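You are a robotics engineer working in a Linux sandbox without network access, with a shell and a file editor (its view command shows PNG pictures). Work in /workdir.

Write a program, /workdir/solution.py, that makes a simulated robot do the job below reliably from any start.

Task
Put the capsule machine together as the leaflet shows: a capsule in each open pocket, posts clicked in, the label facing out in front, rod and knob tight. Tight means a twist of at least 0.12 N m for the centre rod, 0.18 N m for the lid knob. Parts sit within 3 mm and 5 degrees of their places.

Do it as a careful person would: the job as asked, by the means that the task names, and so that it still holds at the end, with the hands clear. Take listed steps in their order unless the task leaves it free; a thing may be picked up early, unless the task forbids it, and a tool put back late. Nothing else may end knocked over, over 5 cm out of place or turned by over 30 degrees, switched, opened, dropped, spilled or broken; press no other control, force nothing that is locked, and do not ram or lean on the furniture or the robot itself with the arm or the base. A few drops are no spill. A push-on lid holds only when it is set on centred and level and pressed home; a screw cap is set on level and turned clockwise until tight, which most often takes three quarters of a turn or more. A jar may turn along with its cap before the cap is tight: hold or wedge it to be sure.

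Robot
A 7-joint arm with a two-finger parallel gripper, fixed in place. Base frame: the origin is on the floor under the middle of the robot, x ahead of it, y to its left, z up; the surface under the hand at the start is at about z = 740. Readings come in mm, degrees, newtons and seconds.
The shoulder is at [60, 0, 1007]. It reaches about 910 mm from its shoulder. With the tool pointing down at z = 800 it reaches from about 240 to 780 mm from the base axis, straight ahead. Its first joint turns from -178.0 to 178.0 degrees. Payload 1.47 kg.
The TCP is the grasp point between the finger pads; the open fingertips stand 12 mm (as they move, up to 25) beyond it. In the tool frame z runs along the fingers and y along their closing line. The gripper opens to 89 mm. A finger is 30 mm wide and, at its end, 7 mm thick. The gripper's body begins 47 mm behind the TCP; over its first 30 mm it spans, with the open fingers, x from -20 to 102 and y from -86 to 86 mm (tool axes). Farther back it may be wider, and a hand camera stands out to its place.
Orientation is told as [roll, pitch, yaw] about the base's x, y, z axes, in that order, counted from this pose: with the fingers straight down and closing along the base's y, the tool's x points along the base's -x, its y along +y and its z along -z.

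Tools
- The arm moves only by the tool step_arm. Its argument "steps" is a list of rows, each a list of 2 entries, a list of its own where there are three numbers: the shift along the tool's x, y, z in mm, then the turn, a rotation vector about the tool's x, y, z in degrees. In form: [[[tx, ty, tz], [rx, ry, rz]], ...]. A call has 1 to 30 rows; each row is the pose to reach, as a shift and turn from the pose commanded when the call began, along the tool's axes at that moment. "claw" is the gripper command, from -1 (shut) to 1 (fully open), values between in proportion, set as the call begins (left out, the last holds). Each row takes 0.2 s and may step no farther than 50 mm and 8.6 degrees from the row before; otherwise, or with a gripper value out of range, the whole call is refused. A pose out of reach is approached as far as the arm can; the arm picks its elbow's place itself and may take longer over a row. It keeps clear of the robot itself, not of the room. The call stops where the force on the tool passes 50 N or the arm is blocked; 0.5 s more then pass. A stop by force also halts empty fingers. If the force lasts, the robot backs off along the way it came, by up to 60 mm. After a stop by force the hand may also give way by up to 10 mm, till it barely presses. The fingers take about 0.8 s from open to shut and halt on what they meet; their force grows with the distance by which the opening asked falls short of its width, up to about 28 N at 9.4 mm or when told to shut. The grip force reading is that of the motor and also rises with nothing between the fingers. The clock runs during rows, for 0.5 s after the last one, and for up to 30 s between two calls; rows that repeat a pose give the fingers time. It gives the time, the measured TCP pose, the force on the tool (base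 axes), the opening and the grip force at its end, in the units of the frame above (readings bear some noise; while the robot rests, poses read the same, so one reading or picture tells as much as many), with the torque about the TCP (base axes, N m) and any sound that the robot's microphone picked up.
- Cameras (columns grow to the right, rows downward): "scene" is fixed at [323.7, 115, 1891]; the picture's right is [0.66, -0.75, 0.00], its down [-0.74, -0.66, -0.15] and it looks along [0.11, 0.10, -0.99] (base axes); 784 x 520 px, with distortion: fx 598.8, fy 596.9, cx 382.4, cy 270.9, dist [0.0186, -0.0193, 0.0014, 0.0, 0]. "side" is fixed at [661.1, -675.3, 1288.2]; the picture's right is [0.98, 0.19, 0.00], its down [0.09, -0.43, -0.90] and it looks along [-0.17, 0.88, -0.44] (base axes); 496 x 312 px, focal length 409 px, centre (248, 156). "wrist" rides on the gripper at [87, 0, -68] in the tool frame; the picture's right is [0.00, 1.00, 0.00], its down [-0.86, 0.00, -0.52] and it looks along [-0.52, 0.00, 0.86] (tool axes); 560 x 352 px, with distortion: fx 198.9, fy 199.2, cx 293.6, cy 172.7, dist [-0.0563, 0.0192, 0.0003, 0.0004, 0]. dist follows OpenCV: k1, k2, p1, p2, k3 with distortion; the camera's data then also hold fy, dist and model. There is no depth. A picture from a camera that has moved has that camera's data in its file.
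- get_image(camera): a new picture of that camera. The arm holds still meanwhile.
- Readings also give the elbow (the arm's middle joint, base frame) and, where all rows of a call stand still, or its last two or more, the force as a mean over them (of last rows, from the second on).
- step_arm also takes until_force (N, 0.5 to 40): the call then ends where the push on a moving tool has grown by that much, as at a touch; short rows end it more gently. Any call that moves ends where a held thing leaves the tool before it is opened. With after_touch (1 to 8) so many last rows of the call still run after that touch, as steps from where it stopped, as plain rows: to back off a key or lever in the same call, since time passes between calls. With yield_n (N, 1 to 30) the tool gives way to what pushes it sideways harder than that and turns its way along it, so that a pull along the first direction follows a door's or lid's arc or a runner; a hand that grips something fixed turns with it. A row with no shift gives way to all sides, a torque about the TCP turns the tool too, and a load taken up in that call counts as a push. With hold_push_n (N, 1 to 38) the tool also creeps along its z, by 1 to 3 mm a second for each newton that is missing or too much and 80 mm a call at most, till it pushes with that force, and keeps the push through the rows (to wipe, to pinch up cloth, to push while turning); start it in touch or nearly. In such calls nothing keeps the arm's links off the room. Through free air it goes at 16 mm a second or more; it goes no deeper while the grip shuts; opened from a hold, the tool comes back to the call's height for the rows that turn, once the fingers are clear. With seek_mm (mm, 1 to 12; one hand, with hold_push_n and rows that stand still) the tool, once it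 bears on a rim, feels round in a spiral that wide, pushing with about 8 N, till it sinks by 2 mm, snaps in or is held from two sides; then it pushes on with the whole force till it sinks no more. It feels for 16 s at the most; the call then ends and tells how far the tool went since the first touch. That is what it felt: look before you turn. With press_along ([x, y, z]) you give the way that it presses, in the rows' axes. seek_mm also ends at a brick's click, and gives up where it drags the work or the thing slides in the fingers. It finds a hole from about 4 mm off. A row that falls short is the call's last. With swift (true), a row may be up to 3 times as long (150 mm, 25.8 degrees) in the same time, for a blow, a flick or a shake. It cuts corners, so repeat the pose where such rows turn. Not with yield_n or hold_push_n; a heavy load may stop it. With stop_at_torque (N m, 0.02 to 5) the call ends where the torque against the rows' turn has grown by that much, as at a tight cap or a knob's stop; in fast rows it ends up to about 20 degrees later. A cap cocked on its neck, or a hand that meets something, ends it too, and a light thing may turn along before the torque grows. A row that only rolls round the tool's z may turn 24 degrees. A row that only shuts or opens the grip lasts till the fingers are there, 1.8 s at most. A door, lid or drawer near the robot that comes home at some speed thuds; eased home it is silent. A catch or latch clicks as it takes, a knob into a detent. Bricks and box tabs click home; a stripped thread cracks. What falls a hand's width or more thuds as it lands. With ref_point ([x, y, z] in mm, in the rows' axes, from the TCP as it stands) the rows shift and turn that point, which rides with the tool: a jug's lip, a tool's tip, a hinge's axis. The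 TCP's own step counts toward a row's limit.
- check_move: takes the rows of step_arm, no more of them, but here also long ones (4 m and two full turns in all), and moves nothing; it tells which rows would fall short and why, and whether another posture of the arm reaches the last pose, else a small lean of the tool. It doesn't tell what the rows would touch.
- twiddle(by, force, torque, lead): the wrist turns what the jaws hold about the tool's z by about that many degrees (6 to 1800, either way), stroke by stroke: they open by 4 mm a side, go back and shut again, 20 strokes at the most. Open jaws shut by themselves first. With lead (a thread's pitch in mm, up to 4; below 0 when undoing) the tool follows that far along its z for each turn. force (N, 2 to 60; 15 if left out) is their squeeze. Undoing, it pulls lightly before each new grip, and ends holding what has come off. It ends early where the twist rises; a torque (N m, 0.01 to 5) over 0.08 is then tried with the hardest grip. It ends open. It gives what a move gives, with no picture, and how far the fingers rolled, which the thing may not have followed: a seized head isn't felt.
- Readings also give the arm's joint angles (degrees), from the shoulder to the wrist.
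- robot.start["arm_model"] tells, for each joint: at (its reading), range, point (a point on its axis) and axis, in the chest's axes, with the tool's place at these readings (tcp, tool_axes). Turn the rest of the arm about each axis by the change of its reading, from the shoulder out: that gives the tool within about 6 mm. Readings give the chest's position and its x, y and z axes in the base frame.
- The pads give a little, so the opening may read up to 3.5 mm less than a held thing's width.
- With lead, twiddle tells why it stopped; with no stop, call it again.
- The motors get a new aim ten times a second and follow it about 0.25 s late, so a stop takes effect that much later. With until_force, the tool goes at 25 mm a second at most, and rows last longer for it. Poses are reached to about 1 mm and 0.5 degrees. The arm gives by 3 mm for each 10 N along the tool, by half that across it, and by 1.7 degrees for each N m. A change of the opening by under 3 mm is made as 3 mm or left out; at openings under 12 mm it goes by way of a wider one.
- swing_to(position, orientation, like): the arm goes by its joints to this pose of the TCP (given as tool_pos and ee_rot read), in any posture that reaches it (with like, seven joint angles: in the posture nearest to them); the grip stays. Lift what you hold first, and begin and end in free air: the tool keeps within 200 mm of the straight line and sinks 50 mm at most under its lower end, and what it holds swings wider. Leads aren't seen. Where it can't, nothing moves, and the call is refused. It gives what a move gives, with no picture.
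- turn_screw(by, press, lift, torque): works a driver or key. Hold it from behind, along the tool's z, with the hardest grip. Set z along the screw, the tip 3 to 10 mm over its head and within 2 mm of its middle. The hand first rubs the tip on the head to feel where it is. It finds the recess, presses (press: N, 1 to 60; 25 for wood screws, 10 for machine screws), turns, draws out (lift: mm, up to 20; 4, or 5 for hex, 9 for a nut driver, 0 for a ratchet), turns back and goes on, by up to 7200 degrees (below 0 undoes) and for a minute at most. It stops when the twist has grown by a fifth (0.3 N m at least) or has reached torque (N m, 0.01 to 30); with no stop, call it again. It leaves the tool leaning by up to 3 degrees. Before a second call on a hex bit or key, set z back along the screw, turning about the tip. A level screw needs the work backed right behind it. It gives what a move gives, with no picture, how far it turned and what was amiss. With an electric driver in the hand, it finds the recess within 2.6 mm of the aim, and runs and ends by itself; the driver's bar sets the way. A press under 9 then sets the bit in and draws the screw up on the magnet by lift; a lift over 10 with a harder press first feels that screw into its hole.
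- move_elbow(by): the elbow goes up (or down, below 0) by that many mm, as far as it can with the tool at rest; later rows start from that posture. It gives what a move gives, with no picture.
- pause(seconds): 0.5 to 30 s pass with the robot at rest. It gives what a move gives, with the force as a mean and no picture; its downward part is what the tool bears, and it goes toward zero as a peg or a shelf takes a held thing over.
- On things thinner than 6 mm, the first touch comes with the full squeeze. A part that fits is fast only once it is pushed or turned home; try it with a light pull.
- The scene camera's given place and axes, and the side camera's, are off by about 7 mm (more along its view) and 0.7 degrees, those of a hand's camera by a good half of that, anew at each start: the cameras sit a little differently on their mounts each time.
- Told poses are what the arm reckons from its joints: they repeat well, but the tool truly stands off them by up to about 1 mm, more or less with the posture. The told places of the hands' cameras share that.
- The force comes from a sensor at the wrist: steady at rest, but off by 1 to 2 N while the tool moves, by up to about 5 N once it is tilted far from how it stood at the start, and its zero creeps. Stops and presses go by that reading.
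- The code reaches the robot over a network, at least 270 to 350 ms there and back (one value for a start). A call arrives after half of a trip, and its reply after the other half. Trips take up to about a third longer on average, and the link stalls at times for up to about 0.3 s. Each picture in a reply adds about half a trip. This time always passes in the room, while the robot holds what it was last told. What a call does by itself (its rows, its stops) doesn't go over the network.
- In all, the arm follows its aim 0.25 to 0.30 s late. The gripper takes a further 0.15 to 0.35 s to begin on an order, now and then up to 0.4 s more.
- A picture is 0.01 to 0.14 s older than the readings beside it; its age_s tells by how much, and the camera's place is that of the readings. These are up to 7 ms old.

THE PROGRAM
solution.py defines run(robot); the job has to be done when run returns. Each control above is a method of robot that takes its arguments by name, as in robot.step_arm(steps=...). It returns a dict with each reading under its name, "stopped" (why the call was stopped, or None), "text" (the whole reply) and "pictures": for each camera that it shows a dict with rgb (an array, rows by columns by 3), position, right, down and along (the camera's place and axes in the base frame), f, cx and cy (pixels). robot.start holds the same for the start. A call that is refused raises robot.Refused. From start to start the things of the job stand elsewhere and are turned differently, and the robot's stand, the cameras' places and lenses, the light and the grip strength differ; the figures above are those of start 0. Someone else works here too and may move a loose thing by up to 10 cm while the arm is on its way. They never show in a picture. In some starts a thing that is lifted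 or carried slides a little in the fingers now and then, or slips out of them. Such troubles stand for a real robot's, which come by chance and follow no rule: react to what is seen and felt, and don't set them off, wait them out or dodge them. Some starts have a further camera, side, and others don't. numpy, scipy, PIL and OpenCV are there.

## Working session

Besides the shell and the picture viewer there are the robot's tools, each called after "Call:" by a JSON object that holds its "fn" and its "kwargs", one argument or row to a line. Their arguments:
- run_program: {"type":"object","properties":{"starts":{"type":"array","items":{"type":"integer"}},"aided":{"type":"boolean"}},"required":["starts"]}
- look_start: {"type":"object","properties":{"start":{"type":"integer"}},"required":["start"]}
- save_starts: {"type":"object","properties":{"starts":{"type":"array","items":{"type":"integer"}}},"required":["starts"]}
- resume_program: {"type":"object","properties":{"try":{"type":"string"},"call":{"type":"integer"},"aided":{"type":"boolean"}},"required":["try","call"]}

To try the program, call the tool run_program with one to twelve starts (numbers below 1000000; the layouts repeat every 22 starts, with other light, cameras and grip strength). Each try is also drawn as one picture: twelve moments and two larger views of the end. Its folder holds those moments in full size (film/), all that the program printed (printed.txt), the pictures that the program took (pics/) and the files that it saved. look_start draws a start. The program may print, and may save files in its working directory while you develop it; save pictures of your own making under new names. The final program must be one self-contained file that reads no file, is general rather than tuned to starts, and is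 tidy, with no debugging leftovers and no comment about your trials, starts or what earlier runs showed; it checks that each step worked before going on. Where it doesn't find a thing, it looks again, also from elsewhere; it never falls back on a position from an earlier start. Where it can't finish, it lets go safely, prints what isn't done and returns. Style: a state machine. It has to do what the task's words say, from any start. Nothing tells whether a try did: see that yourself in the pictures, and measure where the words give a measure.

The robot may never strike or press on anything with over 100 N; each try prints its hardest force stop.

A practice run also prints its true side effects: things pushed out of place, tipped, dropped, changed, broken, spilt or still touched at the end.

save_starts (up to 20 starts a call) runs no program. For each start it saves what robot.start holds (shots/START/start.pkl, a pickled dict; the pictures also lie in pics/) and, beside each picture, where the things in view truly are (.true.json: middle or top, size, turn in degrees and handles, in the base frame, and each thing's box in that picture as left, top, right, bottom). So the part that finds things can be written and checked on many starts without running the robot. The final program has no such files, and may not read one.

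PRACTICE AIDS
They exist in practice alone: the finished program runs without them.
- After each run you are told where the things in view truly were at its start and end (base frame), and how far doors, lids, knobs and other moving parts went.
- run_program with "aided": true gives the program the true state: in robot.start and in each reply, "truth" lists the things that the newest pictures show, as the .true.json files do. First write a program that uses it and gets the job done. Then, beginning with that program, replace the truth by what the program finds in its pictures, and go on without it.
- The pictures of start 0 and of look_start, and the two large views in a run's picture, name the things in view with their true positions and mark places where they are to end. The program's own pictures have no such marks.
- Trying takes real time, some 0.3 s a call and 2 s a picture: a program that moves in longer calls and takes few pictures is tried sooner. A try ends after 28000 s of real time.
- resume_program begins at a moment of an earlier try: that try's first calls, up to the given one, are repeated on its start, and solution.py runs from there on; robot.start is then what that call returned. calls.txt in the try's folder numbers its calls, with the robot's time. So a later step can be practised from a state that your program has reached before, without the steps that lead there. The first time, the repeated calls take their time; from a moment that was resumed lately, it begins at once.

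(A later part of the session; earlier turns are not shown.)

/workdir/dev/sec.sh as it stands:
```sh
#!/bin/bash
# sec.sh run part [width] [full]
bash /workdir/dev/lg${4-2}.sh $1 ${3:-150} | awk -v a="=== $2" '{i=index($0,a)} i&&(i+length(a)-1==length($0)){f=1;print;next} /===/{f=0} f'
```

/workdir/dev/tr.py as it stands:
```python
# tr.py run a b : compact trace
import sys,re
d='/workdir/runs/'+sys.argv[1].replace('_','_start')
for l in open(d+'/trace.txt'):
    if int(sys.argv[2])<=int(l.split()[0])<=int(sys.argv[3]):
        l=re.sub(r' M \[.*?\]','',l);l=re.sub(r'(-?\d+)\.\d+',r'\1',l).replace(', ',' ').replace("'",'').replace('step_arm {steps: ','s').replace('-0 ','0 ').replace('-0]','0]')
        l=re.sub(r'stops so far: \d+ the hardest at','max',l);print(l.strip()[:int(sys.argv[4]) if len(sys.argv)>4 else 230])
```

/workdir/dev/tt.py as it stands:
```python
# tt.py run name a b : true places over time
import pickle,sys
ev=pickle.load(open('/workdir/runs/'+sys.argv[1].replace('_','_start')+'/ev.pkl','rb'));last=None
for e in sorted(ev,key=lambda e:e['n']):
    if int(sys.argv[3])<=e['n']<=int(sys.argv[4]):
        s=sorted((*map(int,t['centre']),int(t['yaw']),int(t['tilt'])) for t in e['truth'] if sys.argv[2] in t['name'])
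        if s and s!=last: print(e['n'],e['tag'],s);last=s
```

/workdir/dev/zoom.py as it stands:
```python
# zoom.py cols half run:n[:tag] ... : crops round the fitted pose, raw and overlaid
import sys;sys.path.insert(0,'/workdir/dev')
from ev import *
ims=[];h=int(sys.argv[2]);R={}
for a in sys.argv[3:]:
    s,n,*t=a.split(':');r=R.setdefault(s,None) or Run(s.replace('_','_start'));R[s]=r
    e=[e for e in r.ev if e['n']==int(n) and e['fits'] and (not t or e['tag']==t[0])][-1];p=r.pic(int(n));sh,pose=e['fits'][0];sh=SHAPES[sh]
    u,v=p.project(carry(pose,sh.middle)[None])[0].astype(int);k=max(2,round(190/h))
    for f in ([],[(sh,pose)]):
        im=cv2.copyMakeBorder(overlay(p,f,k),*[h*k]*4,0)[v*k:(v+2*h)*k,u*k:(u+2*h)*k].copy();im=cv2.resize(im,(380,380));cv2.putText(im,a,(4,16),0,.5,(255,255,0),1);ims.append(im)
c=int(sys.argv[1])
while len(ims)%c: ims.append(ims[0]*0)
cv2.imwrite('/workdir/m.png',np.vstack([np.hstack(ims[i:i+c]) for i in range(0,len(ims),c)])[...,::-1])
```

```bash
cd /workdir; cat dev/src/5_arm.py
```

```text
# ---------------------------------------------------------------- the arm

WIDE_OPEN = 88.8
TRAVEL_ROOM = 30.0
UNREACHED = -999.0


class Setback(Exception):
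    """A step did not go as it should."""


class Kinematics:
    """The arm's joints, for many poses at a time."""

    def __init__(self, start):
        model = start["arm_model"]
        chest, tool = np.eye(4), np.eye(4)
        chest[:3] = np.c_[np.transpose(start["chest axes"]), start["chest position"]]
        tool[:3] = np.c_[np.transpose(model["tool_axes"]), model["tcp"]]
        self.tool = chest @ tool
        self.rest, self.limits = np.array(model["at"]), np.array(model["range"])
        self.points = carry(chest, model["point"])
        self.axes = unit(np.array(model["axis"]) @ chest[:3, :3].T)
        self.shoulder = self.points[0]

    def azimuth(self, point):
        return bearing(point - self.shoulder)

    def forward(self, joints):
        """Tool poses, and a point and the direction of each joint's axis."""
        turn, shift = np.tile(np.eye(3), (len(joints), 1, 1)), np.zeros((len(joints), 3))
        points, axes = [], []
        for point, axis, angles in zip(self.points, self.axes, (joints - self.rest).T):
            points.append(turn @ point + shift)
            axes.append(turn @ axis)
            turn = turn @ Rotation.from_rotvec(np.outer(angles, axis), degrees=True).as_matrix()
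            shift = points[-1] - turn @ point
        poses = np.tile(np.eye(4), (len(joints), 1, 1))
        poses[:, :3, :3], poses[:, :3, 3] = turn, shift
        return poses @ self.tool, np.stack(points, 1), np.stack(axes, 1)

    def solve(self, poses, fold=170):
        """Joint angles with the elbow up, and how many degrees they keep from their limits."""
        poses = np.array(poses)
        joints = np.tile([0.0, 20, 0, 100, 0, 60, 0], (len(poses), 1))
        joints[:, 0] = self.azimuth(poses[:, :3, 3] - 200 * poses[:, :3, 2])
        yaws = np.arctan2(-poses[:, 1, 0] - poses[:, 0, 1], poses[:, 1, 1] - poses[:, 0, 0])
        joints[:, 6] = (joints[:, 0] - np.degrees(yaws)) % 360 - 180
        free = [0, 1, 3, 4, 5, 6]
        for _ in range(25):
            now, points, axes = self.forward(joints)
            turn = Rotation.from_matrix(poses[:, :3, :3] @ now[:, :3, :3].transpose(0, 2, 1)).as_rotvec()
            miss = np.c_[(poses - now)[:, :3, 3] / 300, turn]
            if abs(miss).max() < 1e-3:
                break
            slopes = np.dstack([np.cross(axes, now[:, None, :3, 3] - points) / 300, axes])[:, free]
            stiffness = slopes @ slopes.transpose(0, 2, 1) + 1e-4 * np.eye(6)
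            step = np.degrees(np.linalg.solve(stiffness, slopes @ miss[..., None])[..., 0])
            joints[:, free] += step / np.maximum(abs(step).max(1, keepdims=True) / 20, 1)
            joints[:, 3] = np.maximum(joints[:, 3], 28)
        joints[:, 6] = (joints[:, 6] + 180) % 360 - 180
        low, high = self.limits.T.copy()
        low[1], high[3] = -38, fold    # short of the robot's body
        low[[3, 5]] = 33, 2            # and of a stretched elbow and wrist
        margin = np.minimum(joints - low, high - joints).min(1) - 2
        return joints, np.where(abs(miss).max(1) < 3e-3, margin, UNREACHED)

    def room(self, joints, things):
        """Distance from the wrist and the forearm to things and to the table."""
        _, points, axes = self.forward(joints)
        wrist, flange = points[:, 5], points[:, 6]
        middles = np.stack([*(wrist - k * axes[:, 4] for k in range(0, 300, 60)),
                            *(flange - k * axes[:, 6] for k in (0, 50, 100)),
                            *(wrist + k * axes[:, 5] for k in (-40, 40))], 1)
        return np.minimum(distance_to(middles, things), middles[..., 2] - TABLE).min(1) - 55


def joint_path(first, last):
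    return np.linspace(first, last, int(abs((last - first) * [3, 2, 1, 2, 1, 1, 1]).max() / 7) + 2)


def room_for(points, tools, things):
    """For each tool pose, the distance from points that ride on it to things and to the table."""
    tools = np.array(tools)
    moved = points @ tools[:, :3, :3].transpose(0, 2, 1) + tools[:, None, :3, 3]
    return np.minimum(distance_to(moved, things, TRAVEL_ROOM + 5), moved[..., 2] - TABLE).min(1)


class Arm:
    def __init__(self, robot):
        self.robot = robot
        self.kinematics = Kinematics(robot.start)
        self.gripped = 0.0    # the width of the part that is being carried
        self.sounds = ""
        self.is_wary = False    # things may not be where they are believed to be
        self.take_note(robot.start)
        self.aim = self.pose    # the commanded pose, from which rows count
        self.camera = Camera()
        self.camera.mount = inverse(self.pose) @ Picture(robot.start["pictures"]["wrist"], self.camera).told

    def take_note(self, reply):
        self.reply = reply
        self.pose = frame(*reply["tool_pos"], *reply["ee_rot"][::-1]) @ POINT_DOWN
        self.joints = np.array(reply["joint angles"])
        self.opening = reply["gripper_width"]
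        self.stopped = reply["stopped"] or ""
        self.sounds += " ".join(line for line in reply["text"].splitlines() if line.startswith("heard"))
        if self.gripped and ("left the tool" in self.stopped or self.opening < 0.4 * self.gripped):
            self.gripped, self.aim = 0.0, self.pose
            raise Setback("it slipped out of the fingers")

    def picture(self):
        return Picture(self.robot.get_image(camera="wrist")["pictures"]["wrist"], self.camera, self.opening)

    def follow(self, poses, opening=None, **options):
        """Goes through poses and tells whether it got to the last without being stopped."""
        if opening is not None:
            options["claw"] = float(np.clip(2 * opening / WIDE_OPEN - 1, -1, 1))
        for first in range(0, len(poses), 30):
            changes = [inverse(self.aim) @ pose for pose in poses[first:first + 30]]
            rows = [[change[:3, 3].round(3).tolist(), turn_of(change).round(3).tolist()] for change in changes]
            self.take_note(self.robot.step_arm(steps=rows, **options))
            self.aim = self.aim @ changes[-1]
            distance, angle = gap(self.aim, self.pose)
            if self.stopped or "hold_push_n" in options or distance > 5 or angle > 3:
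                self.aim = self.pose
                return False
        return True

    def move(self, target, step=25.0, **options):
        return self.follow(between(self.aim, target, step, 6), **options)

    def set_jaws(self, opening):
        self.follow([self.aim], opening)

    def call(self, control, **arguments):
        self.take_note(getattr(self.robot, control)(**arguments))
        self.aim = self.pose

    def torque_about(self, axis):
        """The torque on the tool about the upright line through a pose."""
        lever = (self.pose - axis)[:3, 3] / 1000
        return self.reply["moment"][2] + np.cross(lever, self.reply["ft_force"])[2]

    def swing(self, joints, target):
        """Goes by the joints, in legs short enough to stay near the straight line."""
        legs = int(abs(joints[0] - self.joints[0]) // 70) + 1
        stations = np.linspace(self.joints, joints, legs + 1)[1:]
        for station, pose in zip(stations, [*self.kinematics.forward(stations)[0][:-1], target]):
            try:
                self.call("swing_to", position=pose[:3, 3].tolist(), orientation=angles_of(pose @ POINT_DOWN),
                          like=station.tolist())
            except self.robot.Refused:
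                return False
            if self.stopped or gap(pose, self.pose)[0] > 8:
                return False
            self.aim = pose
        return True

    def glide(self, joints, target):
        """Goes the way of a swing, but gently, row by row."""
        first = self.posture_at(self.aim)
        poses = [*self.kinematics.forward(joint_path(first, joints))[0][1:-1], target]
        return self.follow([row for a, b in zip([self.aim, *poses], poses) for row in between(a, b, 35, 8)])

    def lift_elbow(self):
        """Long runs of rows can leave the elbow low at one side, where the arm moves poorly."""
        usual, margin = self.kinematics.solve([self.pose])
        now, high = self.kinematics.forward(np.vstack([self.joints, usual]))[1][:, 3, 2]
        if margin[0] > UNREACHED and high > now + 15:
            self.call("move_elbow", by=high - now)

    def posture_at(self, pose):
        """Joint angles for a pose near the present one."""
        (joints,), (margin,) = self.kinematics.solve([pose])
        joints[6] += 360 * np.round((self.joints[6] - joints[6]) / 360)
        return joints if margin > UNREACHED and abs(joints - self.joints).max() < 75 else self.joints

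    def raised(self, pose, level):
        """A pose lifted to a level and drawn in as far as the reach demands, with its joints."""
        inward = -heading(self.kinematics.azimuth(pose[:3, 3]))
        lift = max(level - pose[2, 3], 0)
        poses = [shifted(pose, lift * UP + k * inward) for k in np.r_[0:lift + 11:10, -10:-60:-10]]
        joints, margin = self.kinematics.solve(poses)
        reached = margin > np.clip(self.kinematics.solve([pose])[1][0] - 2, UNREACHED, -1)
        first = np.argmax(reached)
        return (poses[first], joints[first]) if reached[first] else (None, None)

    def rise_to(self, level):
        pose = self.raised(self.aim, min(level, TABLE + 450))[0]
        if pose is not None:
            self.move(pose)
        self.lift_elbow()

    def travel(self, target, things, load=np.zeros((0, 3))):
        """Goes to a pose over the things, as low as leaves room for the arm, the hand and its load."""
        skin = hand(self.opening).skin
        points = np.vstack([skin, load])

        def is_free(riders, a, b, wanted):
            room = room_for(riders, [a, *between(a, b, 15, 5)], things)
            return room.min() > min(room[0], room[-1], wanted) - 1.5

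        distance, angle = gap(self.aim, target)
        if distance < 120 and angle < 30 and is_free(points, self.aim, target, 15):
            near = abs(self.kinematics.solve([target])[0][0, 6] - self.joints[6]) < 90
            if near and self.move(target):
                return
        for level in min(self.aim[2, 3], target[2, 3]) + np.arange(0, 450, 25):
            start, (end, last) = self.raised(self.aim, level)[0], self.raised(target, level)
            if start is None or end is None:
                continue
            path = joint_path(self.posture_at(start), last)
            if (self.kinematics.room(path, things).min() > 15
                    and room_for(points, self.kinematics.forward(path)[0], things).min() > TRAVEL_ROOM
                    and is_free(skin, end, target, 0)):
                break
        else:
            self.rise_to(self.aim[2, 3] + 80)
            raise Setback("there is no free way for the arm")
        if gap(self.aim, start)[0] > 1 and not self.move(start, 35):
            raise Setback(f"the arm was stopped as it rose: {self.stopped}")
        usual, other = (self.glide, self.swing) if self.gripped else (self.swing, self.glide)
        if not usual(last, end) and ("force" in self.stopped or "blocked" in self.stopped or not other(last, end)):
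            raise Setback(f"the arm was stopped on its way: {self.stopped}")
        self.lift_elbow()
        care = {"until_force": 15} if self.is_wary else {}
        if gap(end, target)[0] > 0.1 and not self.move(target, **care):
            raise Setback(f"the arm was stopped as it came down: {self.stopped}")

    def viewpoint(self, point, distance, yaw, things, pitches=(0, 20, 40, 55, 70), unlike=()):
        """A free pose that aims the camera at a point, as near to a yaw as may be and unlike some pictures."""
        options = sorted(itertools.product(range(-180, 180, 15), pitches),
                         key=lambda option: abs(option[0]) + 0.8 * abs(option[1] - pitches[0]))
        sight = frame(*carry(self.camera.mount, [0, -0.1 * distance, distance]))
        points = hand(WIDE_OPEN).skin
        for rise in (0, 50, 100, 160):
            poses = [frame(*(point + rise * UP), yaw + turn, pitch) @ POINT_DOWN @ inverse(sight)
                     for turn, pitch in options]
            for pose, joints, margin in zip(poses, *self.kinematics.solve(poses)):
                if (margin > 3 and joints[3] < 158 and self.kinematics.room(joints[None], things)[0] > 20
                        and room_for(points, [pose], things)[0] > 20
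                        and (rise > 100 or all(gap(pose @ self.camera.mount, p.pose)[0] > 60 for p in unlike))):
                    return pose
        raise Setback("there is no place to look from")

    def look_at(self, point, distance, yaw, things, **options):
        self.travel(self.viewpoint(point, distance, yaw, things, **options), things)
        return self.picture()
```

```bash
cd /workdir; cat dev/src/6_plan.py
```

```text
# ---------------------------------------------------------------- choosing a grip

class Handling:
    """How a shape is gripped and set in."""

    def __init__(self, widths, floor, catches, holds=(), handle=(0, 0), draw=25, proud=0.0, torque=None):
        self.widths = widths      # the width between the jaws for each yaw of the hand, the best first
        self.floor = floor        # how low on the standing part the fingertips go
        self.catches = catches    # heights over its place at which it may catch on a rim
        self.holds = holds        # pose and width of further grips, for when it lies awkwardly
        self.handle = handle      # where on it the fingers meet
        self.draw = draw          # how far it is first lifted straight up
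        self.proud = proud        # how high it stands before it is clicked or screwed home
        self.torque = torque      # the twist, in N m, from which on it is tight


HANDLING = {
    DRAWER: Handling({0: 6, 90: 31.6}, 52, (90, 6),
                     [(frame(z=62), 6), (frame(z=60, yaw=90), 31.6), (frame(z=18, yaw=90), 38.4)]),
    MECHANISM: Handling({0: 28.6, 180: 28.6}, 41, (58, 50),
                        [(frame(0, 2, 45), 28.6), (frame(0, 2, 7), 28.6), (frame(0, 0, 32, 90), 59),
                         (frame(0, -10, 35, 90), 60)], handle=(0, 2)),
    DECK: Handling({yaw: 20 for yaw in range(0, 360, 90)}, 8, (6,),
                   [(frame(yaw=yaw) @ frame(0, -50, 2.5, roll=90), 5) for yaw in range(0, 360, 90)]),
    WHEEL: Handling({0: 29}, 13, (23,), [(frame(0, -48, 5.1, roll=90), 10.2)]),
    BRUSH: Handling({90: 6, 270: 6, 0: 35.4, 180: 35.4}, 22, (13,),
                    [(frame(2, 0, 30), 35.4), (frame(0, 0, 17.7, 90), 37.8), (frame(12, 50, 7), 13),
                     (frame(12, -50, 7), 13)], handle=(2, 0)),
    CAPSULE: Handling({0: 29.5}, 13.5, (10,), [(frame(z=z), 29.5 if z > 18 else 31) for z in (8, 12, 16, 19)]),
    ROD: Handling({0: 7.5}, 132, (52, 45, 37), [(frame(z=92), 7), (frame(z=71), 22)],
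                  draw=44, proud=6.3, torque=0.12),
    POST: Handling({0: 18}, 86, (12,), [(frame(z=z), 18) for z in (95, 60, 35)], proud=2.0),
    PANE: Handling({0: 3, 180: 3}, 75, (100,),
                   [(frame(x, 0, z), 3) for x, z in [(0, 88), (-50, 88), (50, 88), *oblong(56, 12, y=44)]]),
    LID: Handling({yaw: 38 for yaw in range(0, 180, 36)}, 13.5, (38, 7)),
    KNOB: Handling({0: 28}, 4, (12.4,), [(frame(z=17), 28)], proud=4.4, torque=0.18),
}


class Grip:
    """The hand at a hold on a part, with the point of the pads that lies aside and inset from their tip."""

    def __init__(self, shape, hold, width, aside=0.0, inset=0.0, cost=0.0):
        self.width, self.cost = width, cost
        self.wide, self.loose = (width + 11 + 3 * (width > 4), max(width + 7, 14)) if width else (0, 0)
        self.pinch = frame(aside, 0, tip_length(width) - inset)
        self.tool = hold @ POINT_DOWN @ inverse(self.pinch)
        points = carry(inverse(self.tool), shape.skin)
        self.depth = tip_length(width) - points[abs(points[:, 0]) < 25, 2].min()


@lru_cache(maxsize=None)
def grips(shape):
    """All grips that keep the hand clear of the part itself, the most trusted first."""
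    handling, found = HANDLING[shape], []
    inset = min(15, (shape.height - handling.floor) / 2)
    tilts = [0] if shape is CAPSULE else range(-60, 61, 5)
    for tilt, (yaw, width) in itertools.product(tilts, handling.widths.items()):
        aside = (15 - inset) * min(1, abs(tilt) / 25)    # a leaning finger holds with its lower corner
        height = handling.floor + heading(abs(tilt)) @ [inset, 15 - aside, 0]
        cost = 0.15 * abs(tilt) + 2 * (tilt != 0) + 4 * (width != next(iter(handling.widths.values())))
        found.append(Grip(shape, frame(*handling.handle, height, yaw, tilt), width, -np.sign(tilt) * aside, inset, cost))
    for (hold, width), turn, tilt, (aside, inset) in itertools.product(
            handling.holds, (0, 180), range(-135, 136, 15), [(0, 13), (0, 7), (0, 3), (-9, 6), (9, 6)]):
        if not turn or shape in (MECHANISM, DECK, WHEEL, BRUSH, PANE):
            cost = 12 + 0.05 * abs(tilt) + 0.2 * abs(aside) - 0.3 * inset + 8 * (inset < 5)
            found.append(Grip(shape, hold @ frame(yaw=turn, pitch=tilt), width, aside, inset, cost))
    clear = [grip for grip in found if shape.distance(carry(grip.tool, hand(grip.wide).skin)).min() > 0.3
             and hand(grip.width + 2).distance(carry(inverse(grip.tool), shape.skin)).min() > 0]
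    return sorted(clear, key=lambda grip: grip.cost)


def look_alikes(pose, symmetry):
    if not symmetry and tilt_of(pose) > 3:    # start a round thing from where its y axis is level
        pose = pose @ frame(yaw=np.degrees(np.arctan2(pose[2, 1], pose[2, 0])))
    return [pose @ frame(yaw=turn) for turn in np.arange(0, 360, 360 / (symmetry or 24))]


def best_station(kinematics, poses, grip, opening, rise, things):
    """Of a part's poses, the one that leaves most room to the hand as it holds, lifts and backs off."""
    best = -np.inf, None
    points = np.vstack([hand(opening).skin, hand(grip.width).skin[::3]])
    tools = np.array(poses) @ grip.tool
    poses = np.array(poses)[(tools[:, 2, :3] @ points.T).min(1) + tools[:, 2, 3] > TABLE + 0.5]
    if not len(poses):
        return best
    paths = np.stack([*(frame(z=k * rise) @ poses @ grip.tool for k in (0, 0.5, 1)),
                      *(poses @ grip.tool @ frame(z=-k * (grip.depth + 20)) for k in (0.3, 0.6, 1))], 1)
    joints, margins = kinematics.solve(paths.reshape(-1, 4, 4))
    for pose, path, angles, margin in zip(poses, paths, joints.reshape(-1, 6, 7), margins.reshape(-1, 6)):
        if margin.min() < -1.5 or np.ptp(angles[:, 6]) > 90:
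            continue
        ease = np.interp(margin.min(), [-1.5, 3, 20], [-6, 0.5, 4]) - 0.005 * abs(angles[0, 6])
        if ease + 8 > best[0] and room_for(points, path[:1], things)[0] > 0.5:
            room = min(room_for(points, path, things).min(), kinematics.room(angles, things).min() - 15, 8)
            if room > 0.5 and ease + room_worth(room) > best[0]:
                best = ease + room_worth(room), pose
    return best


def room_worth(room):
    return np.interp(room, [0, 2, 8], [-4, 4, 8])


def choose_grip(kinematics, shape, options, sources, targets, rise, things):
    """Of some grips, the one that serves best at both ends, with its source and target."""
    best = -np.inf, None
    for grip in options:
        if best[1] and grip.cost > min(best[1][0].cost + 10, 24 - best[0]):
            break
        taking, source = best_station(kinematics, sources, grip, grip.wide, HANDLING[shape].draw, things)
        if taking + 12 - grip.cost > best[0]:
            giving, target = best_station(kinematics, targets, grip, grip.loose, rise, things)
            if taking + giving - grip.cost > best[0]:
                best = taking + giving - grip.cost, (grip, source, target)
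    return best[1]


def free_spots(table, shoulder, things, near, count=3):
    """Points on the table with much room round them, in easy reach and not far from a point."""
    grid = table_grid(table, 25, 80)
    room = distance_to(grid + 10 * UP, things, 130)
    reach = np.linalg.norm((grid - shoulder)[:, :2], axis=1)
    worth = room - 0.08 * np.linalg.norm(grid - near, axis=1) - 0.5 * np.maximum(abs(reach - 560) - 70, 0)
    spots = []
    for _ in range(count):
        spots.append(grid[worth.argmax()])
        worth[np.linalg.norm(grid - spots[-1], axis=1) < 100] = -np.inf
    return spots


def laid_on(shape, point, attitude):
    """The pose in which a part with this attitude rests on a point."""
    points = carry(attitude, shape.skin)
    return shifted(attitude, point - [*points[:, :2].mean(0), points[:, 2].min()])


def flattened(shape, pose, things):
    """The nearest pose in which a part rests level on one of its sides."""
    side = max((*pose[:3, :3].T, *-pose[:3, :3].T), key=lambda axis: axis[2])
    attitude = twist([0, 0, 0, *Rotation.align_vectors([UP], [side])[0].as_rotvec(degrees=True)]) @ pose
    if shape in LYING_PITCH and abs(attitude[2, 2]) < 0.5:
        attitude = frame(yaw=bearing(pose[:3, 2]), pitch=LYING_PITCH[shape])
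    return laid_on(shape, grounded([carry(pose, shape.skin).mean(0)], things)[0], attitude)


def fingertips_on(shape):
    """The shut fingers set on a part's top, upright or leaning on one corner."""
    return [Grip(shape, frame(0, 0, shape.height, yaw, tilt), 0, -15 * np.sign(tilt))
            for tilt in sorted(range(-40, 41, 5), key=abs) for yaw in (0, 180)]


# ---------------------------------------------------------------- sliding a part
# A pane that lies flat is wider than the jaws open. So it is slid part way over the table's edge,
# where one pad gets under it and tips it up about its foot till both fingers get round it.

LEDGE = 21.0    # how far the pane's middle stays within the table's edge
RAISING_LEAN = 45.0
RAISING_WAY = [(116, 15), (112, -7), (88, -8.5), (83, 10)]    # distance and elevation of the lower pad's tip


def ledges(table, shoulder):
    """Points along the table's near edge for the middle of a pane that overhangs it."""
    a, b = min(table_sides(table), key=lambda side: np.linalg.norm(sum(side) / 2 - shoulder[:2]))
    return [carry(frame(*point, TABLE, bearing(b - a)), [0, LEDGE - inside(table, point), 0])
            for point in np.linspace(a, b, 35)[4:-4]]


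class Raising:
    """How a pane that lies over the table's edge is tipped up, and how much play that leaves the arm."""
    opening = 34.0

    def __init__(self, kinematics, table, flat, grip, things):
        pivot = frame(*flat[:2, 3], TABLE, bearing(flat[:3, 2]) + 90)
        left, right = (inside(table, carry(pivot, [x, -PANE.height, 0])) for x in (-48, 48))
        self.grip, self.play = grip, -min(left, right) - 15
        self.pane = pivot @ frame(z=1.5, roll=RAISING_LEAN) @ frame(yaw=180 * (flat[2, 1] < 0))
        tool = self.pane @ grip.tool
        pad = carry(tool, [0, -np.sign(tool[2, 1]) * self.opening / 2, tip_length(self.opening)])
        aside = np.clip(left - right, -48, 48)    # toward the corner that overhangs more
        self.way = [shifted(tool, carry(pivot @ frame(roll=-elevation), [aside, -distance, 0]) - pad)
                    for distance, elevation in RAISING_WAY] + [shifted(tool, aside * pivot[:3, 0])]
        if self.play > 0:
            joints, margins = kinematics.solve([*self.way, tool, tool @ frame(z=-45)])
            points = np.vstack([carry(pose, hand(self.opening).skin) for pose in self.way])
            self.play = min(margins.min(), kinematics.room(joints, things).min() - 15, 90 - np.ptp(joints[:, 6]),
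                            distance_to(points, things, 40).min() - 10,
                            *(-2 * inside(table, point) for point in points[points[:, 2] < TABLE + 4]))


class Righting:
    """The same for a pane that leans on something: it is pushed upright by the very top of its back."""
    opening = 20.0

    def __init__(self, leaning, grip, things):
        self.grip, self.pane = grip, frame(*leaning[:3, 3], yaw_of(leaning))
        turning = np.array([leaning, *between(leaning, self.pane, 1, 4)]) @ frame(z=grip.depth - 5) @ grip.tool
        self.way = [turning[0] @ frame(z=-25), *turning, self.pane @ grip.tool]
        self.play = room_for(hand(self.opening).skin, self.way, [t for t in things if t[0] is not PANE]).min()


def roomy_routes(table, kinematics, things, skin, start, ends):
    """For each of ends, the cost and the route that leave most room to a flat part, the hand and the arm."""
    grid = np.vstack([start, *ends, table_grid(table, 20, 25)])
    points = grid[:, None] + thinned(skin, 100) - start
    points[..., 2] = TABLE + 3
    reach = np.linalg.norm((grid - kinematics.shoulder)[:, :2], axis=1)
    joints = kinematics.solve([frame(*point) @ POINT_DOWN for point in grid])[0]
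    room = np.min([distance_to(points, things, 25).min(1), [inside(table, point) / 2 for point in grid],
                   distance_to(grid + 120 * UP, things) - 45, kinematics.room(joints, things),
                   (reach - 240) / 2, (780 - reach) / 2], 0)
    steps = cdist(grid[:, :2], grid[:, :2])
    weights = (steps < 46) * (steps + 1) * (1 + (np.maximum(25 - room, 0) / 8) ** 4)
    costs, before = dijkstra(weights, indices=0, return_predecessors=True)
    routes = [[index + 1] for index in range(len(ends))]
    for route in routes:
        while before[route[0]] >= 0:
            route.insert(0, before[route[0]])
    return sorted(((costs[route[-1]], grid[route]) for route in routes), key=lambda option: option[0])


def sliding_moves(route, turn=0.0):
    """Moves that take a part along a route and turn it at the end. As it turns it goes round in small
    circles, since the table then holds it back less."""
    corners = [frame(*point[:2]) for point in route]
    corners += [frame(*(route[-1] + 12 * heading(15 * yaw))[:2], yaw=yaw)
                for yaw in np.linspace(0, turn, int(abs(turn) / 2.5))]
    way = [pose for a, b in zip(corners, corners[1:]) for pose in between(a, b, 12, 5)]
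    return np.array([corners[0], *way]) @ inverse(corners[0])


def pressing_way(kinematics, moves, point, opening, things):
    """Tool poses that keep the fingertips on a point of a sliding part, for as many of its moves as may be."""
    best = -np.inf, []
    for tilt, yaw in itertools.product((0, 25, -25, 45, -45), range(0, 360, 30 if opening else 15)):
        tools = moves @ frame(*point, yaw, tilt) @ POINT_DOWN @ frame(15 * np.sign(tilt), 0, -tip_length(opening))
        joints, margins = kinematics.solve(tools, fold=180)
        if margins[:5].min() < 0:
            continue
        room = np.minimum(room_for(hand(opening).skin, frame(z=10) @ tools, things), kinematics.room(joints, things) - 12)
        is_free = (margins > 0) & (room > np.clip(room[0] - 1, 2, 10))
        count = np.argmin([*is_free & (abs(np.diff(joints[:, 6], prepend=joints[0, 6])) < 90), False])
        worth = count - 0.2 * abs(tilt) + 0.5 * min(room[0], 12) + 0.2 * min(margins[0], 10)
        best = (worth, tools[:count]) if count >= min(len(moves), 5) and worth > best[0] else best
    return best[1]


def hindrance(skin, moves, things):
    """How many of a sliding part's moves lead through things, tall ones above all."""
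    points, total = np.array([carry(move, thinned(skin, 80)) for move in moves]), 0
    for height, weight in ((3, 1), (28, 5)):
        points[..., 2] = TABLE + height
        total += weight * (distance_to(points, things, 5).min(1) < 3).sum()
    return total
```

```bash
cd /workdir; bash dev/sec.sh 033_start131 "front pane" 200 | head -50
```

```text
822@1867 === front pane
822@1867 plan grip [0 0 99.5 / 0 0 180] pinch [ . 13.] 
826@1872 close q .79 change [-.3 0 0 / .4 0 -.2] at [551.1 133 748.1 / -7.9 0 -2.8]
front pane: the fingers ran into something
838@1891 machine q .74 [.8 .2 0 / 0 0 -.3]
844@1904 search .82 [550.8 133.7 748.1 / -7.5 0 -2.9]
844@1904 confirm .83 [551 133.7 748.1 / -7.5 0 -2.9]
844@1904 plan grip [0 0 99.5 / 0 0 180] pinch [ . 13.] 
848@1916 close q .82 change [-.1 -1 -.1 / -.4 0 -.1] at [551.6 132.9 748.1 / -8 0 -2.8]
front pane: the fingers ran into something
860@1935 machine q .71 [.9 0 0 / 0 0 -.2]
866@1948 search .75 [551.3 133.6 748.1 / -7.4 0 -2.9]
866@1948 confirm .76 [551.1 131.7 748.1 / -8.6 0 -2.9]
866@1948 plan grip [0 0 99.5 / 0 0 180] pinch [ . 13.] 
870@1960 close q .81 change [-.3 1.3 .2 / .8 0 0] at [551.5 133.1 748.1 / -7.8 0 -2.9]
front pane: the fingers ran into something
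882@1980 machine q .74 [.8 .2 0 / 0 0 -.3]
888@1992 search .77 [551.3 133.2 748.1 / -7.7 0 -2.9]
888@1992 confirm .77 [551.2 132.4 748.1 / -8.1 0 -2.8]
888@1992 plan grip [0 0 99.5 / 0 0 180] pinch [ . 13.] 
892@2005 close q .83 change [-.2 1.3 .2 / .9 0 -.1] at [551.6 134 748.1 / -7.3 0 -2.8]
front pane: the fingers ran into something
904@2025 machine q .77 [.8 .1 0 / 0 0 -.4]
910@2038 search .82 [551 132.6 748.1 / -8.1 0 -2.9]
910@2038 confirm .81 [551 133.2 748.1 / -7.8 0 -2.9]
910@2038 plan grip [0 0 99.5 / 0 0 180] pinch [ . 13.] 
914@2049 close q .83 change [-.4 1.2 .2 / .9 0 0] at [551.4 134.8 748.1 / -6.9 0 -2.8]
front pane: the fingers ran into something
926@2068 machine q .71 [.8 0 0 / 0 0 -.3]
932@2082 search .77 [551.3 133.1 748.1 / -7.8 0 -3]
932@2082 confirm .76 [551.2 132.1 748.1 / -8.4 0 -2.9]
932@2082 plan grip [0 0 99.5 / 0 0 180] pinch [ . 13.] 
936@2092 close q .83 change [-.5 1.1 .2 / .7 0 -.1] at [551.2 133.4 748.1 / -7.7 0 -2.8]
front pane: the fingers ran into something
948@2112 machine q .72 [.9 .1 0 / 0 0 -.3]
954@2125 search .80 [551 132.5 748.1 / -8.1 0 -2.9]
954@2125 confirm .80 [551 132.1 748.1 / -8.3 0 -2.9]
954@2125 plan grip [0 0 99.5 / 0 0 180] pinch [ . 13.] 
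958@2137 close q .81 change [-.1 1 .1 / .5 0 .1] at [551.2 133.3 748.1 / -7.7 0 -2.8]
front pane: the fingers ran into something
970@2157 machine q .74 [.9 .1 0 / 0 0 -.3]
976@2170 search .78 [550.8 132.7 748.1 / -8 0 -2.9]
976@2170 confirm .79 [551.1 133.6 748.1 / -7.5 0 -2.9]
976@2170 plan grip [0 0 99.5 / 0 0 180] pinch [ . 13.] 
980@2182 close q .85 change [-.3 0 0 / .1 0 -.1] at [551.5 133.8 748.1 / -7.4 0 -2.8]
front pane: the fingers ran into something
992@2202 machine q .72 [.8 .1 0 / 0 0 -.3]
998@2214 search .80 [551.1 132.3 748.1 / -8.2 0 -2.9]
998@2214 confirm .78 [551 131.8 748.1 / -8.5 0 -2.9]
998@2214 plan grip [0 0 99.5 / 0 0 180] pinch [ . 13.] 
```

```bash
cd /workdir; python3 dev/tr.py 033_131 822 832 220; python3 dev/tt.py 033_131 "pane" 0 832 | tail -20; grep -n "PANE_SLOTS\b" dev/src/2_models.py; grep -n "RACK" dev/src/2_models.py; python3 dev/zoom.py 2 150 033_131:826 033_131:824
```

```text
822 s(1 [[0 0 0] [0 0 0]]) claw: 1} -> t 1866 [599 -93 1005] [0 0 -167] F [1 0 0] w 88 q [-10 13 1 93 0 72 -22] mean force: [1 0 0]
823 swing_to {} -> t 1869 [546 132 920] [0 0 -107] F [1 0 0] w 88 q [13 9 1 113 0 57 -56]
825 swing_to {} -> t 1872 [537 145 920] [0 0 177] F [2 0 0] w 88 q [19 8 -2 114 0 57 19]
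827 s(1 [[0 0 0] [0 0 0]]) claw: -0} -> t 1875 [537 145 920] [0 0 177] F [1 0 0] w 13 q [19 8 -2 114 0 57 19] mean force: [1 0 0]
828 s(2 [[13 -6 38] [-7 0 0]])} -> t 1876 [551 151 881] [8 0 177] F [1 0 0] w 13 q [22 15 -2 111 -8 56 27]
829 s(10 [[0 0 36] [0 0 0]]) until_force: 6} -> t 1878 [552 149 868] [8 0 177] F [1 0 0] w 13 q [22 17 -2 111 -8 54 27] stopped in row 7: TOUCH
830 s(1 [[0 0 0] [0 0 0]]) claw: -0} -> t 1880 [551 149 868] [8 0 177] F [1 0 0] w 20 q [22 16 -2 112 -8 54 27] mean force: [1 0 0]
831 s(4 [[0 2 -64] [0 0 0]])} -> t 1881 [552 155 932] [7 0 177] F [1 1 0] w 20 q [22 12 -2 106 -7 64 26]
832 s(1 [[0 0 0] [0 0 0]]) claw: 1} -> t 1884 [552 155 932] [7 0 177] F [1 1 0] w 88 q [22 13 -2 106 -7 64 26] mean force: [1 0 0]
17 close [(550, 134, 797, -3, 3), (552, 172, 797, -3, 3), (554, 210, 797, -3, 3), (556, 248, 797, -3, 3)]
549 inhand [(550, 134, 797, -3, 4), (552, 172, 797, -3, 4), (554, 210, 797, -3, 4), (556, 248, 797, -3, 4)]
583 inhand [(550, 134, 797, -3, 4), (552, 172, 797, -3, 4), (554, 210, 797, -3, 4), (556, 247, 797, -3, 4)]
619 search [(550, 141, 797, -3, 7), (552, 172, 797, -3, 4), (554, 209, 797, -3, 4), (556, 247, 797, -3, 4)]
647 inhand [(550, 141, 797, -3, 7), (552, 171, 797, -3, 4), (554, 209, 797, -3, 4), (556, 247, 797, -3, 4)]
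145:PANE_SLOTS = [frame(62.5, y, 8) for y in (-57, -19, 19, 57)]
147:              *[outline(oblong(67, 2.1, *slot[:2, 3]), 22, 5) for slot in PANE_SLOTS]]
220:RACK = Shape(
232:SLOTTED_RACK = RACK.drawn_as(RACK.edges, *SLOT_EDGES)
```

View /workdir/m.png

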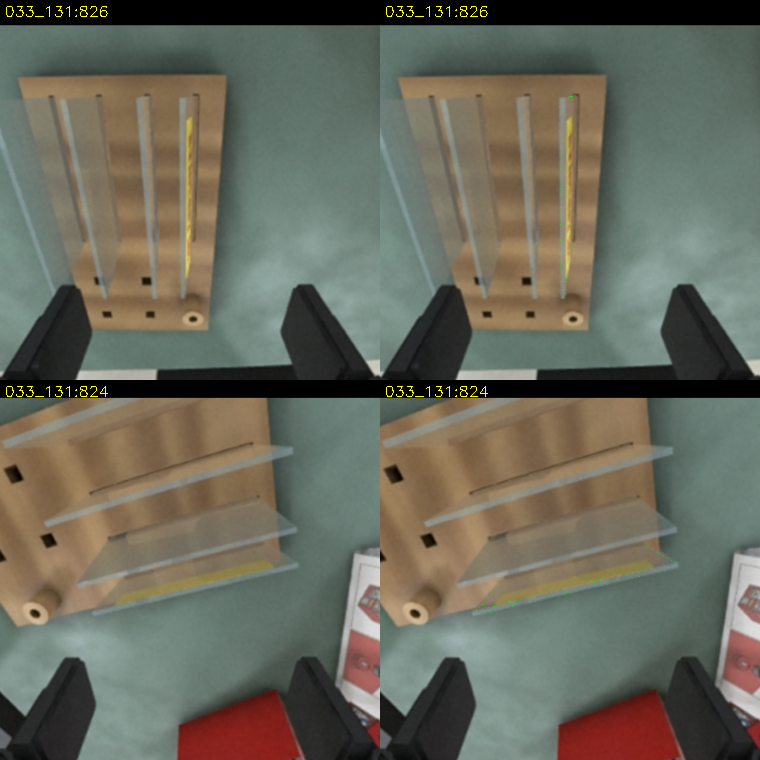

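```bash
cd /workdir; cat dev/tt.py; cat dev/zoom.py; cat dev/ev.py; sed -n 140,150p dev/src/2_models.py; sed -n 215,260p dev/src/2_models.py
```

```text
# tt.py run name a b : true places over time
import pickle,sys
ev=pickle.load(open('/workdir/runs/'+sys.argv[1].replace('_','_start')+'/ev.pkl','rb'));last=None
for e in sorted(ev,key=lambda e:e['n']):
    if int(sys.argv[3])<=e['n']<=int(sys.argv[4]):
        s=sorted((*map(int,t['centre']),int(t['yaw']),int(t['tilt'])) for t in e['truth'] if sys.argv[2] in t['name'])
        if s and s!=last: print(e['n'],e['tag'],s);last=s
# zoom.py cols half run:n[:tag] ... : crops round the fitted pose, raw and overlaid
import sys;sys.path.insert(0,'/workdir/dev')
from ev import *
ims=[];h=int(sys.argv[2]);R={}
for a in sys.argv[3:]:
    s,n,*t=a.split(':');r=R.setdefault(s,None) or Run(s.replace('_','_start'));R[s]=r
    e=[e for e in r.ev if e['n']==int(n) and e['fits'] and (not t or e['tag']==t[0])][-1];p=r.pic(int(n));sh,pose=e['fits'][0];sh=SHAPES[sh]
    u,v=p.project(carry(pose,sh.middle)[None])[0].astype(int);k=max(2,round(190/h))
    for f in ([],[(sh,pose)]):
        im=cv2.copyMakeBorder(overlay(p,f,k),*[h*k]*4,0)[v*k:(v+2*h)*k,u*k:(u+2*h)*k].copy();im=cv2.resize(im,(380,380));cv2.putText(im,a,(4,16),0,.5,(255,255,0),1);ims.append(im)
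c=int(sys.argv[1])
while len(ims)%c: ims.append(ims[0]*0)
cv2.imwrite('/workdir/m.png',np.vstack([np.hstack(ims[i:i+c]) for i in range(0,len(ims),c)])[...,::-1])
import glob,sys,json,time,pickle
exec('\n'.join(open(f).read() for f in sorted(glob.glob('/workdir/dev/src/*.py'))))
exec(open('/workdir/dev/debug.py').read())
print=_print
def log(s,*a): print(s)
from cam import load
from mont import mont
np.set_printoptions(precision=2,suppress=True,linewidth=200)
class Run:
    def __init__(s,name):
        s.d=glob.glob(f'/workdir/runs/{name}' if '_' in name else f'/workdir/runs/{name}_*')[0];s.ev=pickle.load(open(s.d+'/ev.pkl','rb'))
        s.files=sorted(glob.glob(s.d+'/pics/*wrist.png'));s.pos=np.array([json.load(open(f[:-3]+'json'))['position'] for f in s.files])
        s.cam=Camera(s.ev[0]['mount']);s.cam.correction=s.ev[-1]['corr']
    def e(s,n): return [e for e in s.ev if e['n']==n][-1]
    def pic(s,n):
        e=s.e(n);i=np.linalg.norm(s.pos-e['told'][:3,3],axis=1).argmin();return Picture(load(s.files[i]),s.cam,e['opening'])
    def raw(s,i,o=88.8): return Picture(load(s.files[i]),s.cam,o)
    def things(s,n): return [(SHAPES[a],b) for a,b in s.e(n)['things']]
    def cp(s,i=0): return {p['name']:p for p in pickle.load(open(sorted(glob.glob(s.d+'/cp*.pkl'))[i],'rb'))['parts']}
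def ortho(p,pose,x0,x1,y0,y1,k=6):
    X,Y=np.meshgrid(np.arange(x0,x1,1/k),np.arange(y1,y0,-1/k));px=p.project(carry(pose,np.dstack([X,Y,0*X]))).astype(np.float32)
    im=np.clip(cv2.remap(p.rgb,px[...,0],px[...,1],cv2.INTER_CUBIC)*125,0,255).astype(np.uint8)
    for x in range(-200,200,10):
        for y in range(-200,300,10):
            if x0<x<x1 and y0<y<y1: cv2.circle(im,(int((x-x0)*k),int((y1-y)*k)),2 if x%50==0 and y%50==0 else 1,(255,0,255),-1)
    return im
def job_at(r,n):
    """a Job without robot, in the state of event n"""
    e=r.e(n);cps=sorted(glob.glob(r.d+'/cp*.pkl'),key=lambda f:int(f.split('cp')[-1][:-4]))
    st=pickle.load(open([f for f in cps if int(f.split('cp')[-1][:-4])<n][-1],'rb'))
    j=Job.__new__(Job);j.scene=sc=Scene();j.arm=a=Arm.__new__(Arm);a.kinematics=Kinematics.__new__(Kinematics);vars(a.kinematics).update(st['kin']);a.camera=r.cam
    sc.table=e['table'];j.random=np.random.default_rng(0);j.decoys=[];j.setbacks=j.mishaps=0;j.misfit=False
    for p in sc.everything:
        d=[d for d in (e.get('parts') or st['parts']) if d['name']==p.name][0];vars(p).update({k:v for k,v in d.items() if k not in('place','symmetry')})
    sc.fixtures+=[(SURROUNDINGS,frame(*(a_+b)/2,TABLE,bearing(b-a_)-90)) for a_,b in table_sides(sc.table)[:2]]
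    j.part=[p for p in sc.parts if p.name==e['part']][0]
    if 'parts' not in e:
        L=[p for p in sc.everything if p.pose is not None and p is not j.part]
        if len(L)==len(e['things']):
            for p,(a_,b) in zip(L,e['things']): p.pose=b
    return j
def group(r,n,tag):
    """pictures logged with one log line"""
    i=[k for k,e in enumerate(r.ev) if e['n']==n and e['tag']==tag][0];ns=[n]
    while i>0 and r.ev[i-1]['tag']==tag and len(ns)<{'search':6,'confirm':3}.get(tag,2) and abs(r.ev[i-1]['n']-ns[0])<7: i-=1;ns.insert(0,r.ev[i]['n'])
    return [r.pic(k) for k in ns]
MECHANISM_TOP = [(-30, -12.4), (30, -12.4), (30, -8.3), (23.5, -8.3), (23.5, 12.4),
                 (-23.5, 12.4), (-23.5, -8.3), (-30, -8.3)]
BRUSH_PLATE = [(19, -57), (19, 57), (4.4, 57), (-18.8, 20), (-18.8, -20), (4.4, -57)]
ROD_SLOT = frame(-87.4, -58, 8)
POST_SLOTS = [frame(x, y, 10) for x, y in oblong(27.5, 27.5, -85.2, 22.5)]
PANE_SLOTS = [frame(62.5, y, 8) for y in (-57, -19, 19, 57)]
SLOT_EDGES = [*[outline(oblong(5.7, 5.7, *slot[:2, 3]), 22) for slot in POST_SLOTS],
              *[outline(oblong(67, 2.1, *slot[:2, 3]), 22, 5) for slot in PANE_SLOTS]]
PANE_LEAN = 4.0
LABEL = np.array(list(itertools.product(range(-52, 53, 4), [-1.5], (69, 77, 85))))

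KNOB = Shape(
    [drum(11, 0, 22.3), drum(14, 16, 18.5)],
    [ring(10.6, 22.3), ring(14, 18.5)], {"pale": [ring(4, 22.3), ring(8, 22.3)]}, symmetry=0,
    flanks=[ring(11, 0), shaft(11, 0, 16)])
KNOB_SURFACE = turned([(0, 0), (11, 0), (11, 16.5), (14, 16.5), (14, 19.3), (10.6, 22.3), (0, 22.3)])
RACK = Shape(
    [box(142.5, 80, 0, 22), drum(10.5, 0, 50, -87.4, -58)],
    [outline(oblong(142.5, 80), 22, 5)], {"wood": [outline(oblong(135, 73), 22, 20)]}, symmetry=2,
    flanks=[*SLOT_EDGES, outline(oblong(142.5, 80), 0, 5), ring(10, 50, -87.4, -58), shaft(10, 22, 50, -87.4, -58)])
LEAFLET = Shape(
    [box(210, 90 - 4.6 * k, 0, 16 * k, y=90 + 4.6 * k) for k in range(1, 17)],
    [line((-210, 0, 5), (210, 0, 5), pitch=8),
     *[line((x, 0, 5), (x, 110, 196), pitch=6) for x in (-210, 210)]],
    {"pale": [line((-200, 3, 11), (200, 3, 11), pitch=20)]})
SURROUNDINGS = Shape([box(200, 700, 0, 700, x=320)], opaque=0)    # past an end of the table, anything may stand
PEDESTAL = Shape([box(150, 170, -60, 0, 18, 37), drum(60, 0, 330, 60), drum(40, 0, 1000, -115, 155)],
                 opaque=0)    # the robot's own plate, column and camera mast
SLOTTED_RACK = RACK.drawn_as(RACK.edges, *SLOT_EDGES)
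SQUAT = (CAPSULE, KNOB)    # these look much the same from all sides
SAFE_LEAN = {CAPSULE: 25, KNOB: 25, DECK: 35, WHEEL: 35}    # from which these right themselves
LYING_PITCH = {ROD: 95.3, KNOB: 80.0}    # these rest on a collar and on one end
# Dark marks that tell which way up a part is: points on and beside the mark, the way that it faces,
# and up to which slant it shows.
MARKS = {MECHANISM: (*(line((-13, -12.4, z), (13, -12.4, z)) for z in (50, 55)), (0, -1, 0), 66),
         KNOB: (ring(1, 0), ring(6, 0), (0, 0, -1), 45)}
ROD_TIP = ROD.drawn_as(shaft(3.8, 149, 160), ring(3.5, 160))


def tip_length(opening):
    """How far the fingertips stand beyond the TCP: they swing forward as they shut."""
    return np.interp(opening, [0, 8, 22, 33, 44, 67, 89], [24.4, 24.8, 25, 24.6, 23.4, 19.3, 12])


def fingers(opening):
    tip, pad = tip_length(opening), opening / 2
    layers = [(pad, pad + 7, tip - 17, tip), (pad, pad + 11.5, tip - 33, tip - 17),
              (pad, pad + 18, tip - 45, tip - 33), (pad * 0.8, pad * 0.8 + 36, -36, tip - 45),
              (pad * 0.6, pad * 0.6 + 54, -47, -36)]
    return [box(15, (outer - inner) / 2, z0, z1, y=side * (outer + inner) / 2)
            for inner, outer, z0, z1 in layers for side in (-1, 1)]


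@lru_cache(maxsize=64)
def hand(opening):
    """Fingers, gripper body and camera in the tool's frame."""
    return Shape([*fingers(opening), box(32, 60 + 0.3 * opening, -150, -47), box(38, 30, -125, -47, x=66)])
```

```bash
cd /workdir; cat dev/tr.py; cat dev/debug.py; grep -n "^ *829\b" runs/033_start131/calls.txt | cut -c1-600; ls runs/033_start131 | head -30; ls runs/033_start131/film
```

```text
# tr.py run a b : compact trace
import sys,re
d='/workdir/runs/'+sys.argv[1].replace('_','_start')
for l in open(d+'/trace.txt'):
    if int(sys.argv[2])<=int(l.split()[0])<=int(sys.argv[3]):
        l=re.sub(r' M \[.*?\]','',l);l=re.sub(r'(-?\d+)\.\d+',r'\1',l).replace(', ',' ').replace("'",'').replace('step_arm {steps: ','s').replace('-0 ','0 ').replace('-0]','0]')
        l=re.sub(r'stops so far: \d+ the hardest at','max',l);print(l.strip()[:int(sys.argv[4]) if len(sys.argv)>4 else 230])


# ---- debug
import pickle,re,time,traceback,base64,zlib
SHAPES={k:v for k,v in list(globals().items()) if isinstance(v,Shape)}
NAME={id(v):k for k,v in SHAPES.items()}
class Spy:
    def __init__(s,robot): s.r=robot; s.n=0; s.clock=0; s.start=robot.start; s.Refused=robot.Refused
    def __getattr__(s,k):
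        def f(**kw):
            s.n+=1; r=getattr(s.r,k)(**kw); s.truth=r.get('truth'); s.clock=r.get('clock',s.clock)
            if k!='get_image':
                TRACE.append(f"{s.n} {k} { {a:(b if a!='steps' else (len(b),b[-1])) for a,b in kw.items() if a not in('like','position','orientation')} } -> t {r.get('clock')} {r.get('tool_pos')} {r.get('ee_rot')} F {r.get('ft_force')} M {r.get('moment')} w {r.get('gripper_width')} q {r.get('joint angles')} {extra(r)}")
                if 'heard' in r['text'] or (r['stopped'] and 'as was asked' not in r['stopped']): log('  ! '+k+' '+extra(r))
            return r
        return f
TRACE=[];SPY=None;EV=[]
def extra(r):
    skip=('clock','tool_pos','ee_rot','ft_force','moment','gripper_','joint angles','elbow','chest','joints allow')
    return ' | '.join(l for l in r['text'].split('\n') if not l.startswith(skip)).replace('the force on the tool changed by as much as was asked','TOUCH').replace("; the commanded pose now lies on the row's line, as far along as the tool got",'')
def show(p):
    e=angles_of(p)
    return '['+' '.join(f'{v:.1f}' for v in p[:3,3])+' / '+' '.join(f'{v:.1f}' for v in e)+']'
def overlay(p,fits,k=2):
    im=cv2.resize(np.clip(p.rgb*125,0,255).astype(np.uint8),None,fx=k,fy=k,interpolation=cv2.INTER_CUBIC)
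    for (sh,pose),c in zip(fits,itertools.cycle([(0,255,0),(0,255,255),(255,0,255)])):
        pts=visible_edges(p,sh,pose)[0];px=p.project(carry(pose,pts));px=px[p.lookup(p.clear,px)>0]
        for u,v in (px+.5)*k-.5: im[int(round(v)),int(round(u))]=c
    return im
def log(s,pictures=(),fits=()):
    LOG.append(f'{SPY.n}@{SPY.clock:.0f} {s}'.replace('np.float64','').replace('np.float32',''))
    for p in pictures:
        n=getattr(p,'n',0)
        cv2.imwrite(f'o{n:03d}_{s.split()[0]}.jpg',overlay(p,fits)[...,::-1],[1,93,cv2.IMWRITE_JPEG_SAMPLING_FACTOR,cv2.IMWRITE_JPEG_SAMPLING_FACTOR_444])
        EV.append(dict(n=n,tag=s.split()[0],part=JOB.part and JOB.part.name,told=p.told,opening=p.opening,mount=p.camera.mount,corr=p.camera.correction,fits=[(NAME.get(id(a)),b) for a,b in fits],things=[(NAME.get(id(a)),b) for a,b in JOB.scene.things(JOB.part)],held=getattr(JOB,'held',None),parts=[{k:v for k,v in vars(q).items() if k not in('shape','base')} for q in JOB.scene.everything],last_seen=JOB.last_seen,table=JOB.scene.table,truth=getattr(p,'truth',None),pinch=getattr(getattr(JOB,'grip',None),'pinch',None)))
_pic=Arm.picture
def _p(s):
    p=_pic(s);p.n=SPY.n;p.truth=SPY.truth;return p
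Arm.picture=_p
def checkpoint(job):
    sc=job.scene
    st=dict(parts=[{k:v for k,v in vars(p).items() if k not in('shape','base')} for p in sc.everything],table=sc.table,kin=vars(job.arm.kinematics),cam=vars(job.arm.camera),aim=job.arm.aim,reply={k:v for k,v in job.arm.reply.items() if k not in('pictures','truth')},n=SPY.n)
    pickle.dump(st,open(f'cp{SPY.n:03d}.pkl','wb'))
    if ONLY is not None: sc.parts.sort(key=lambda p: not any(o in p.name for o in ONLY))
    nxt=next((p for p in sc.parts if not p.done),None)
    if ONLY is not None and nxt and not any(o in nxt.name for o in ONLY): raise StopIteration
_fin=Job.finish
def _finish(s):
    if SKIP and s.part is not None and s.part.shape not in (DECK,WHEEL,ROD,LID):
        log('SKIPPED '+s.part.name);s.part.seated=False;return s.next_part
    return _fin(s)
Job.finish=_finish
def debug_run(robot):
    global SPY,JOB
    SPY=Spy(robot);t0=time.process_time()
    try:
        if RESUME:
            st=pickle.loads(zlib.decompress(base64.b64decode(RESUME)));SPY.n=st['n']
            SPY.start=SPY.get_image(camera='scene')
            def init(a,robot):
                a.robot=robot;a.gripped=0.0;a.sounds='';a.kinematics=Kinematics.__new__(Kinematics);vars(a.kinematics).update(st['kin']);a.camera=Camera();vars(a.camera).update(st['cam']);a.take_note(robot.pause(seconds=0.5));a.aim=st['aim'] if gap(st['aim'],a.pose)[0]<2 else a.pose
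            Arm.__init__=init
            JOB=Job(SPY);JOB.scene.table=st['table'] if 'table' in st else st['job']['table']
            for p in JOB.scene.everything:
                d=[d for d in st['parts'] if d['name']==p.name][0];vars(p).update({k:v for k,v in d.items() if k not in('place','symmetry')})
                if d.get('fitted'): p.seated=p.done=True
            JOB.survey=JOB.next_part
        else: JOB=Job(SPY)
        JOB.run()
    except StopIteration: pass
    except Exception: LOG.append(traceback.format_exc());_print(LOG[-1])
    print(f'END calls {SPY.n} clock {SPY.clock:.0f} cpu {time.process_time()-t0:.0f}')
    open('trace.txt','w').write('\n'.join(TRACE));open('log.txt','w').write('\n'.join(LOG));pickle.dump(EV,open('ev.pkl','wb'))
LOG=[];_print=print
def print(s): LOG.append(s);_print(s[:110])
829:829 1880.2 s step_arm
calls.txt
cp015.pkl
cp101.pkl
cp1052.pkl
cp119.pkl
cp1282.pkl
cp1308.pkl
cp1463.pkl
cp1482.pkl
cp1562.pkl
cp159.pkl
cp179.pkl
cp201.pkl
cp251.pkl
cp268.pkl
cp285.pkl
cp402.pkl
cp536.pkl
cp568.pkl
cp601.pkl
cp822.pkl
ev.pkl
film
film.png
log.txt
o017_close.jpg
o030_search.jpg
o032_search.jpg
o034_search.jpg
o037_confirm.jpg
00_0s.png
01_91s.png
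02_152s.png
03_317s.png
04_498s.png
05_916s.png
06_1133s.png
07_1548s.png
08_1916s.png
09_2617s.png
10_3062s.png
11_3515s.png
```

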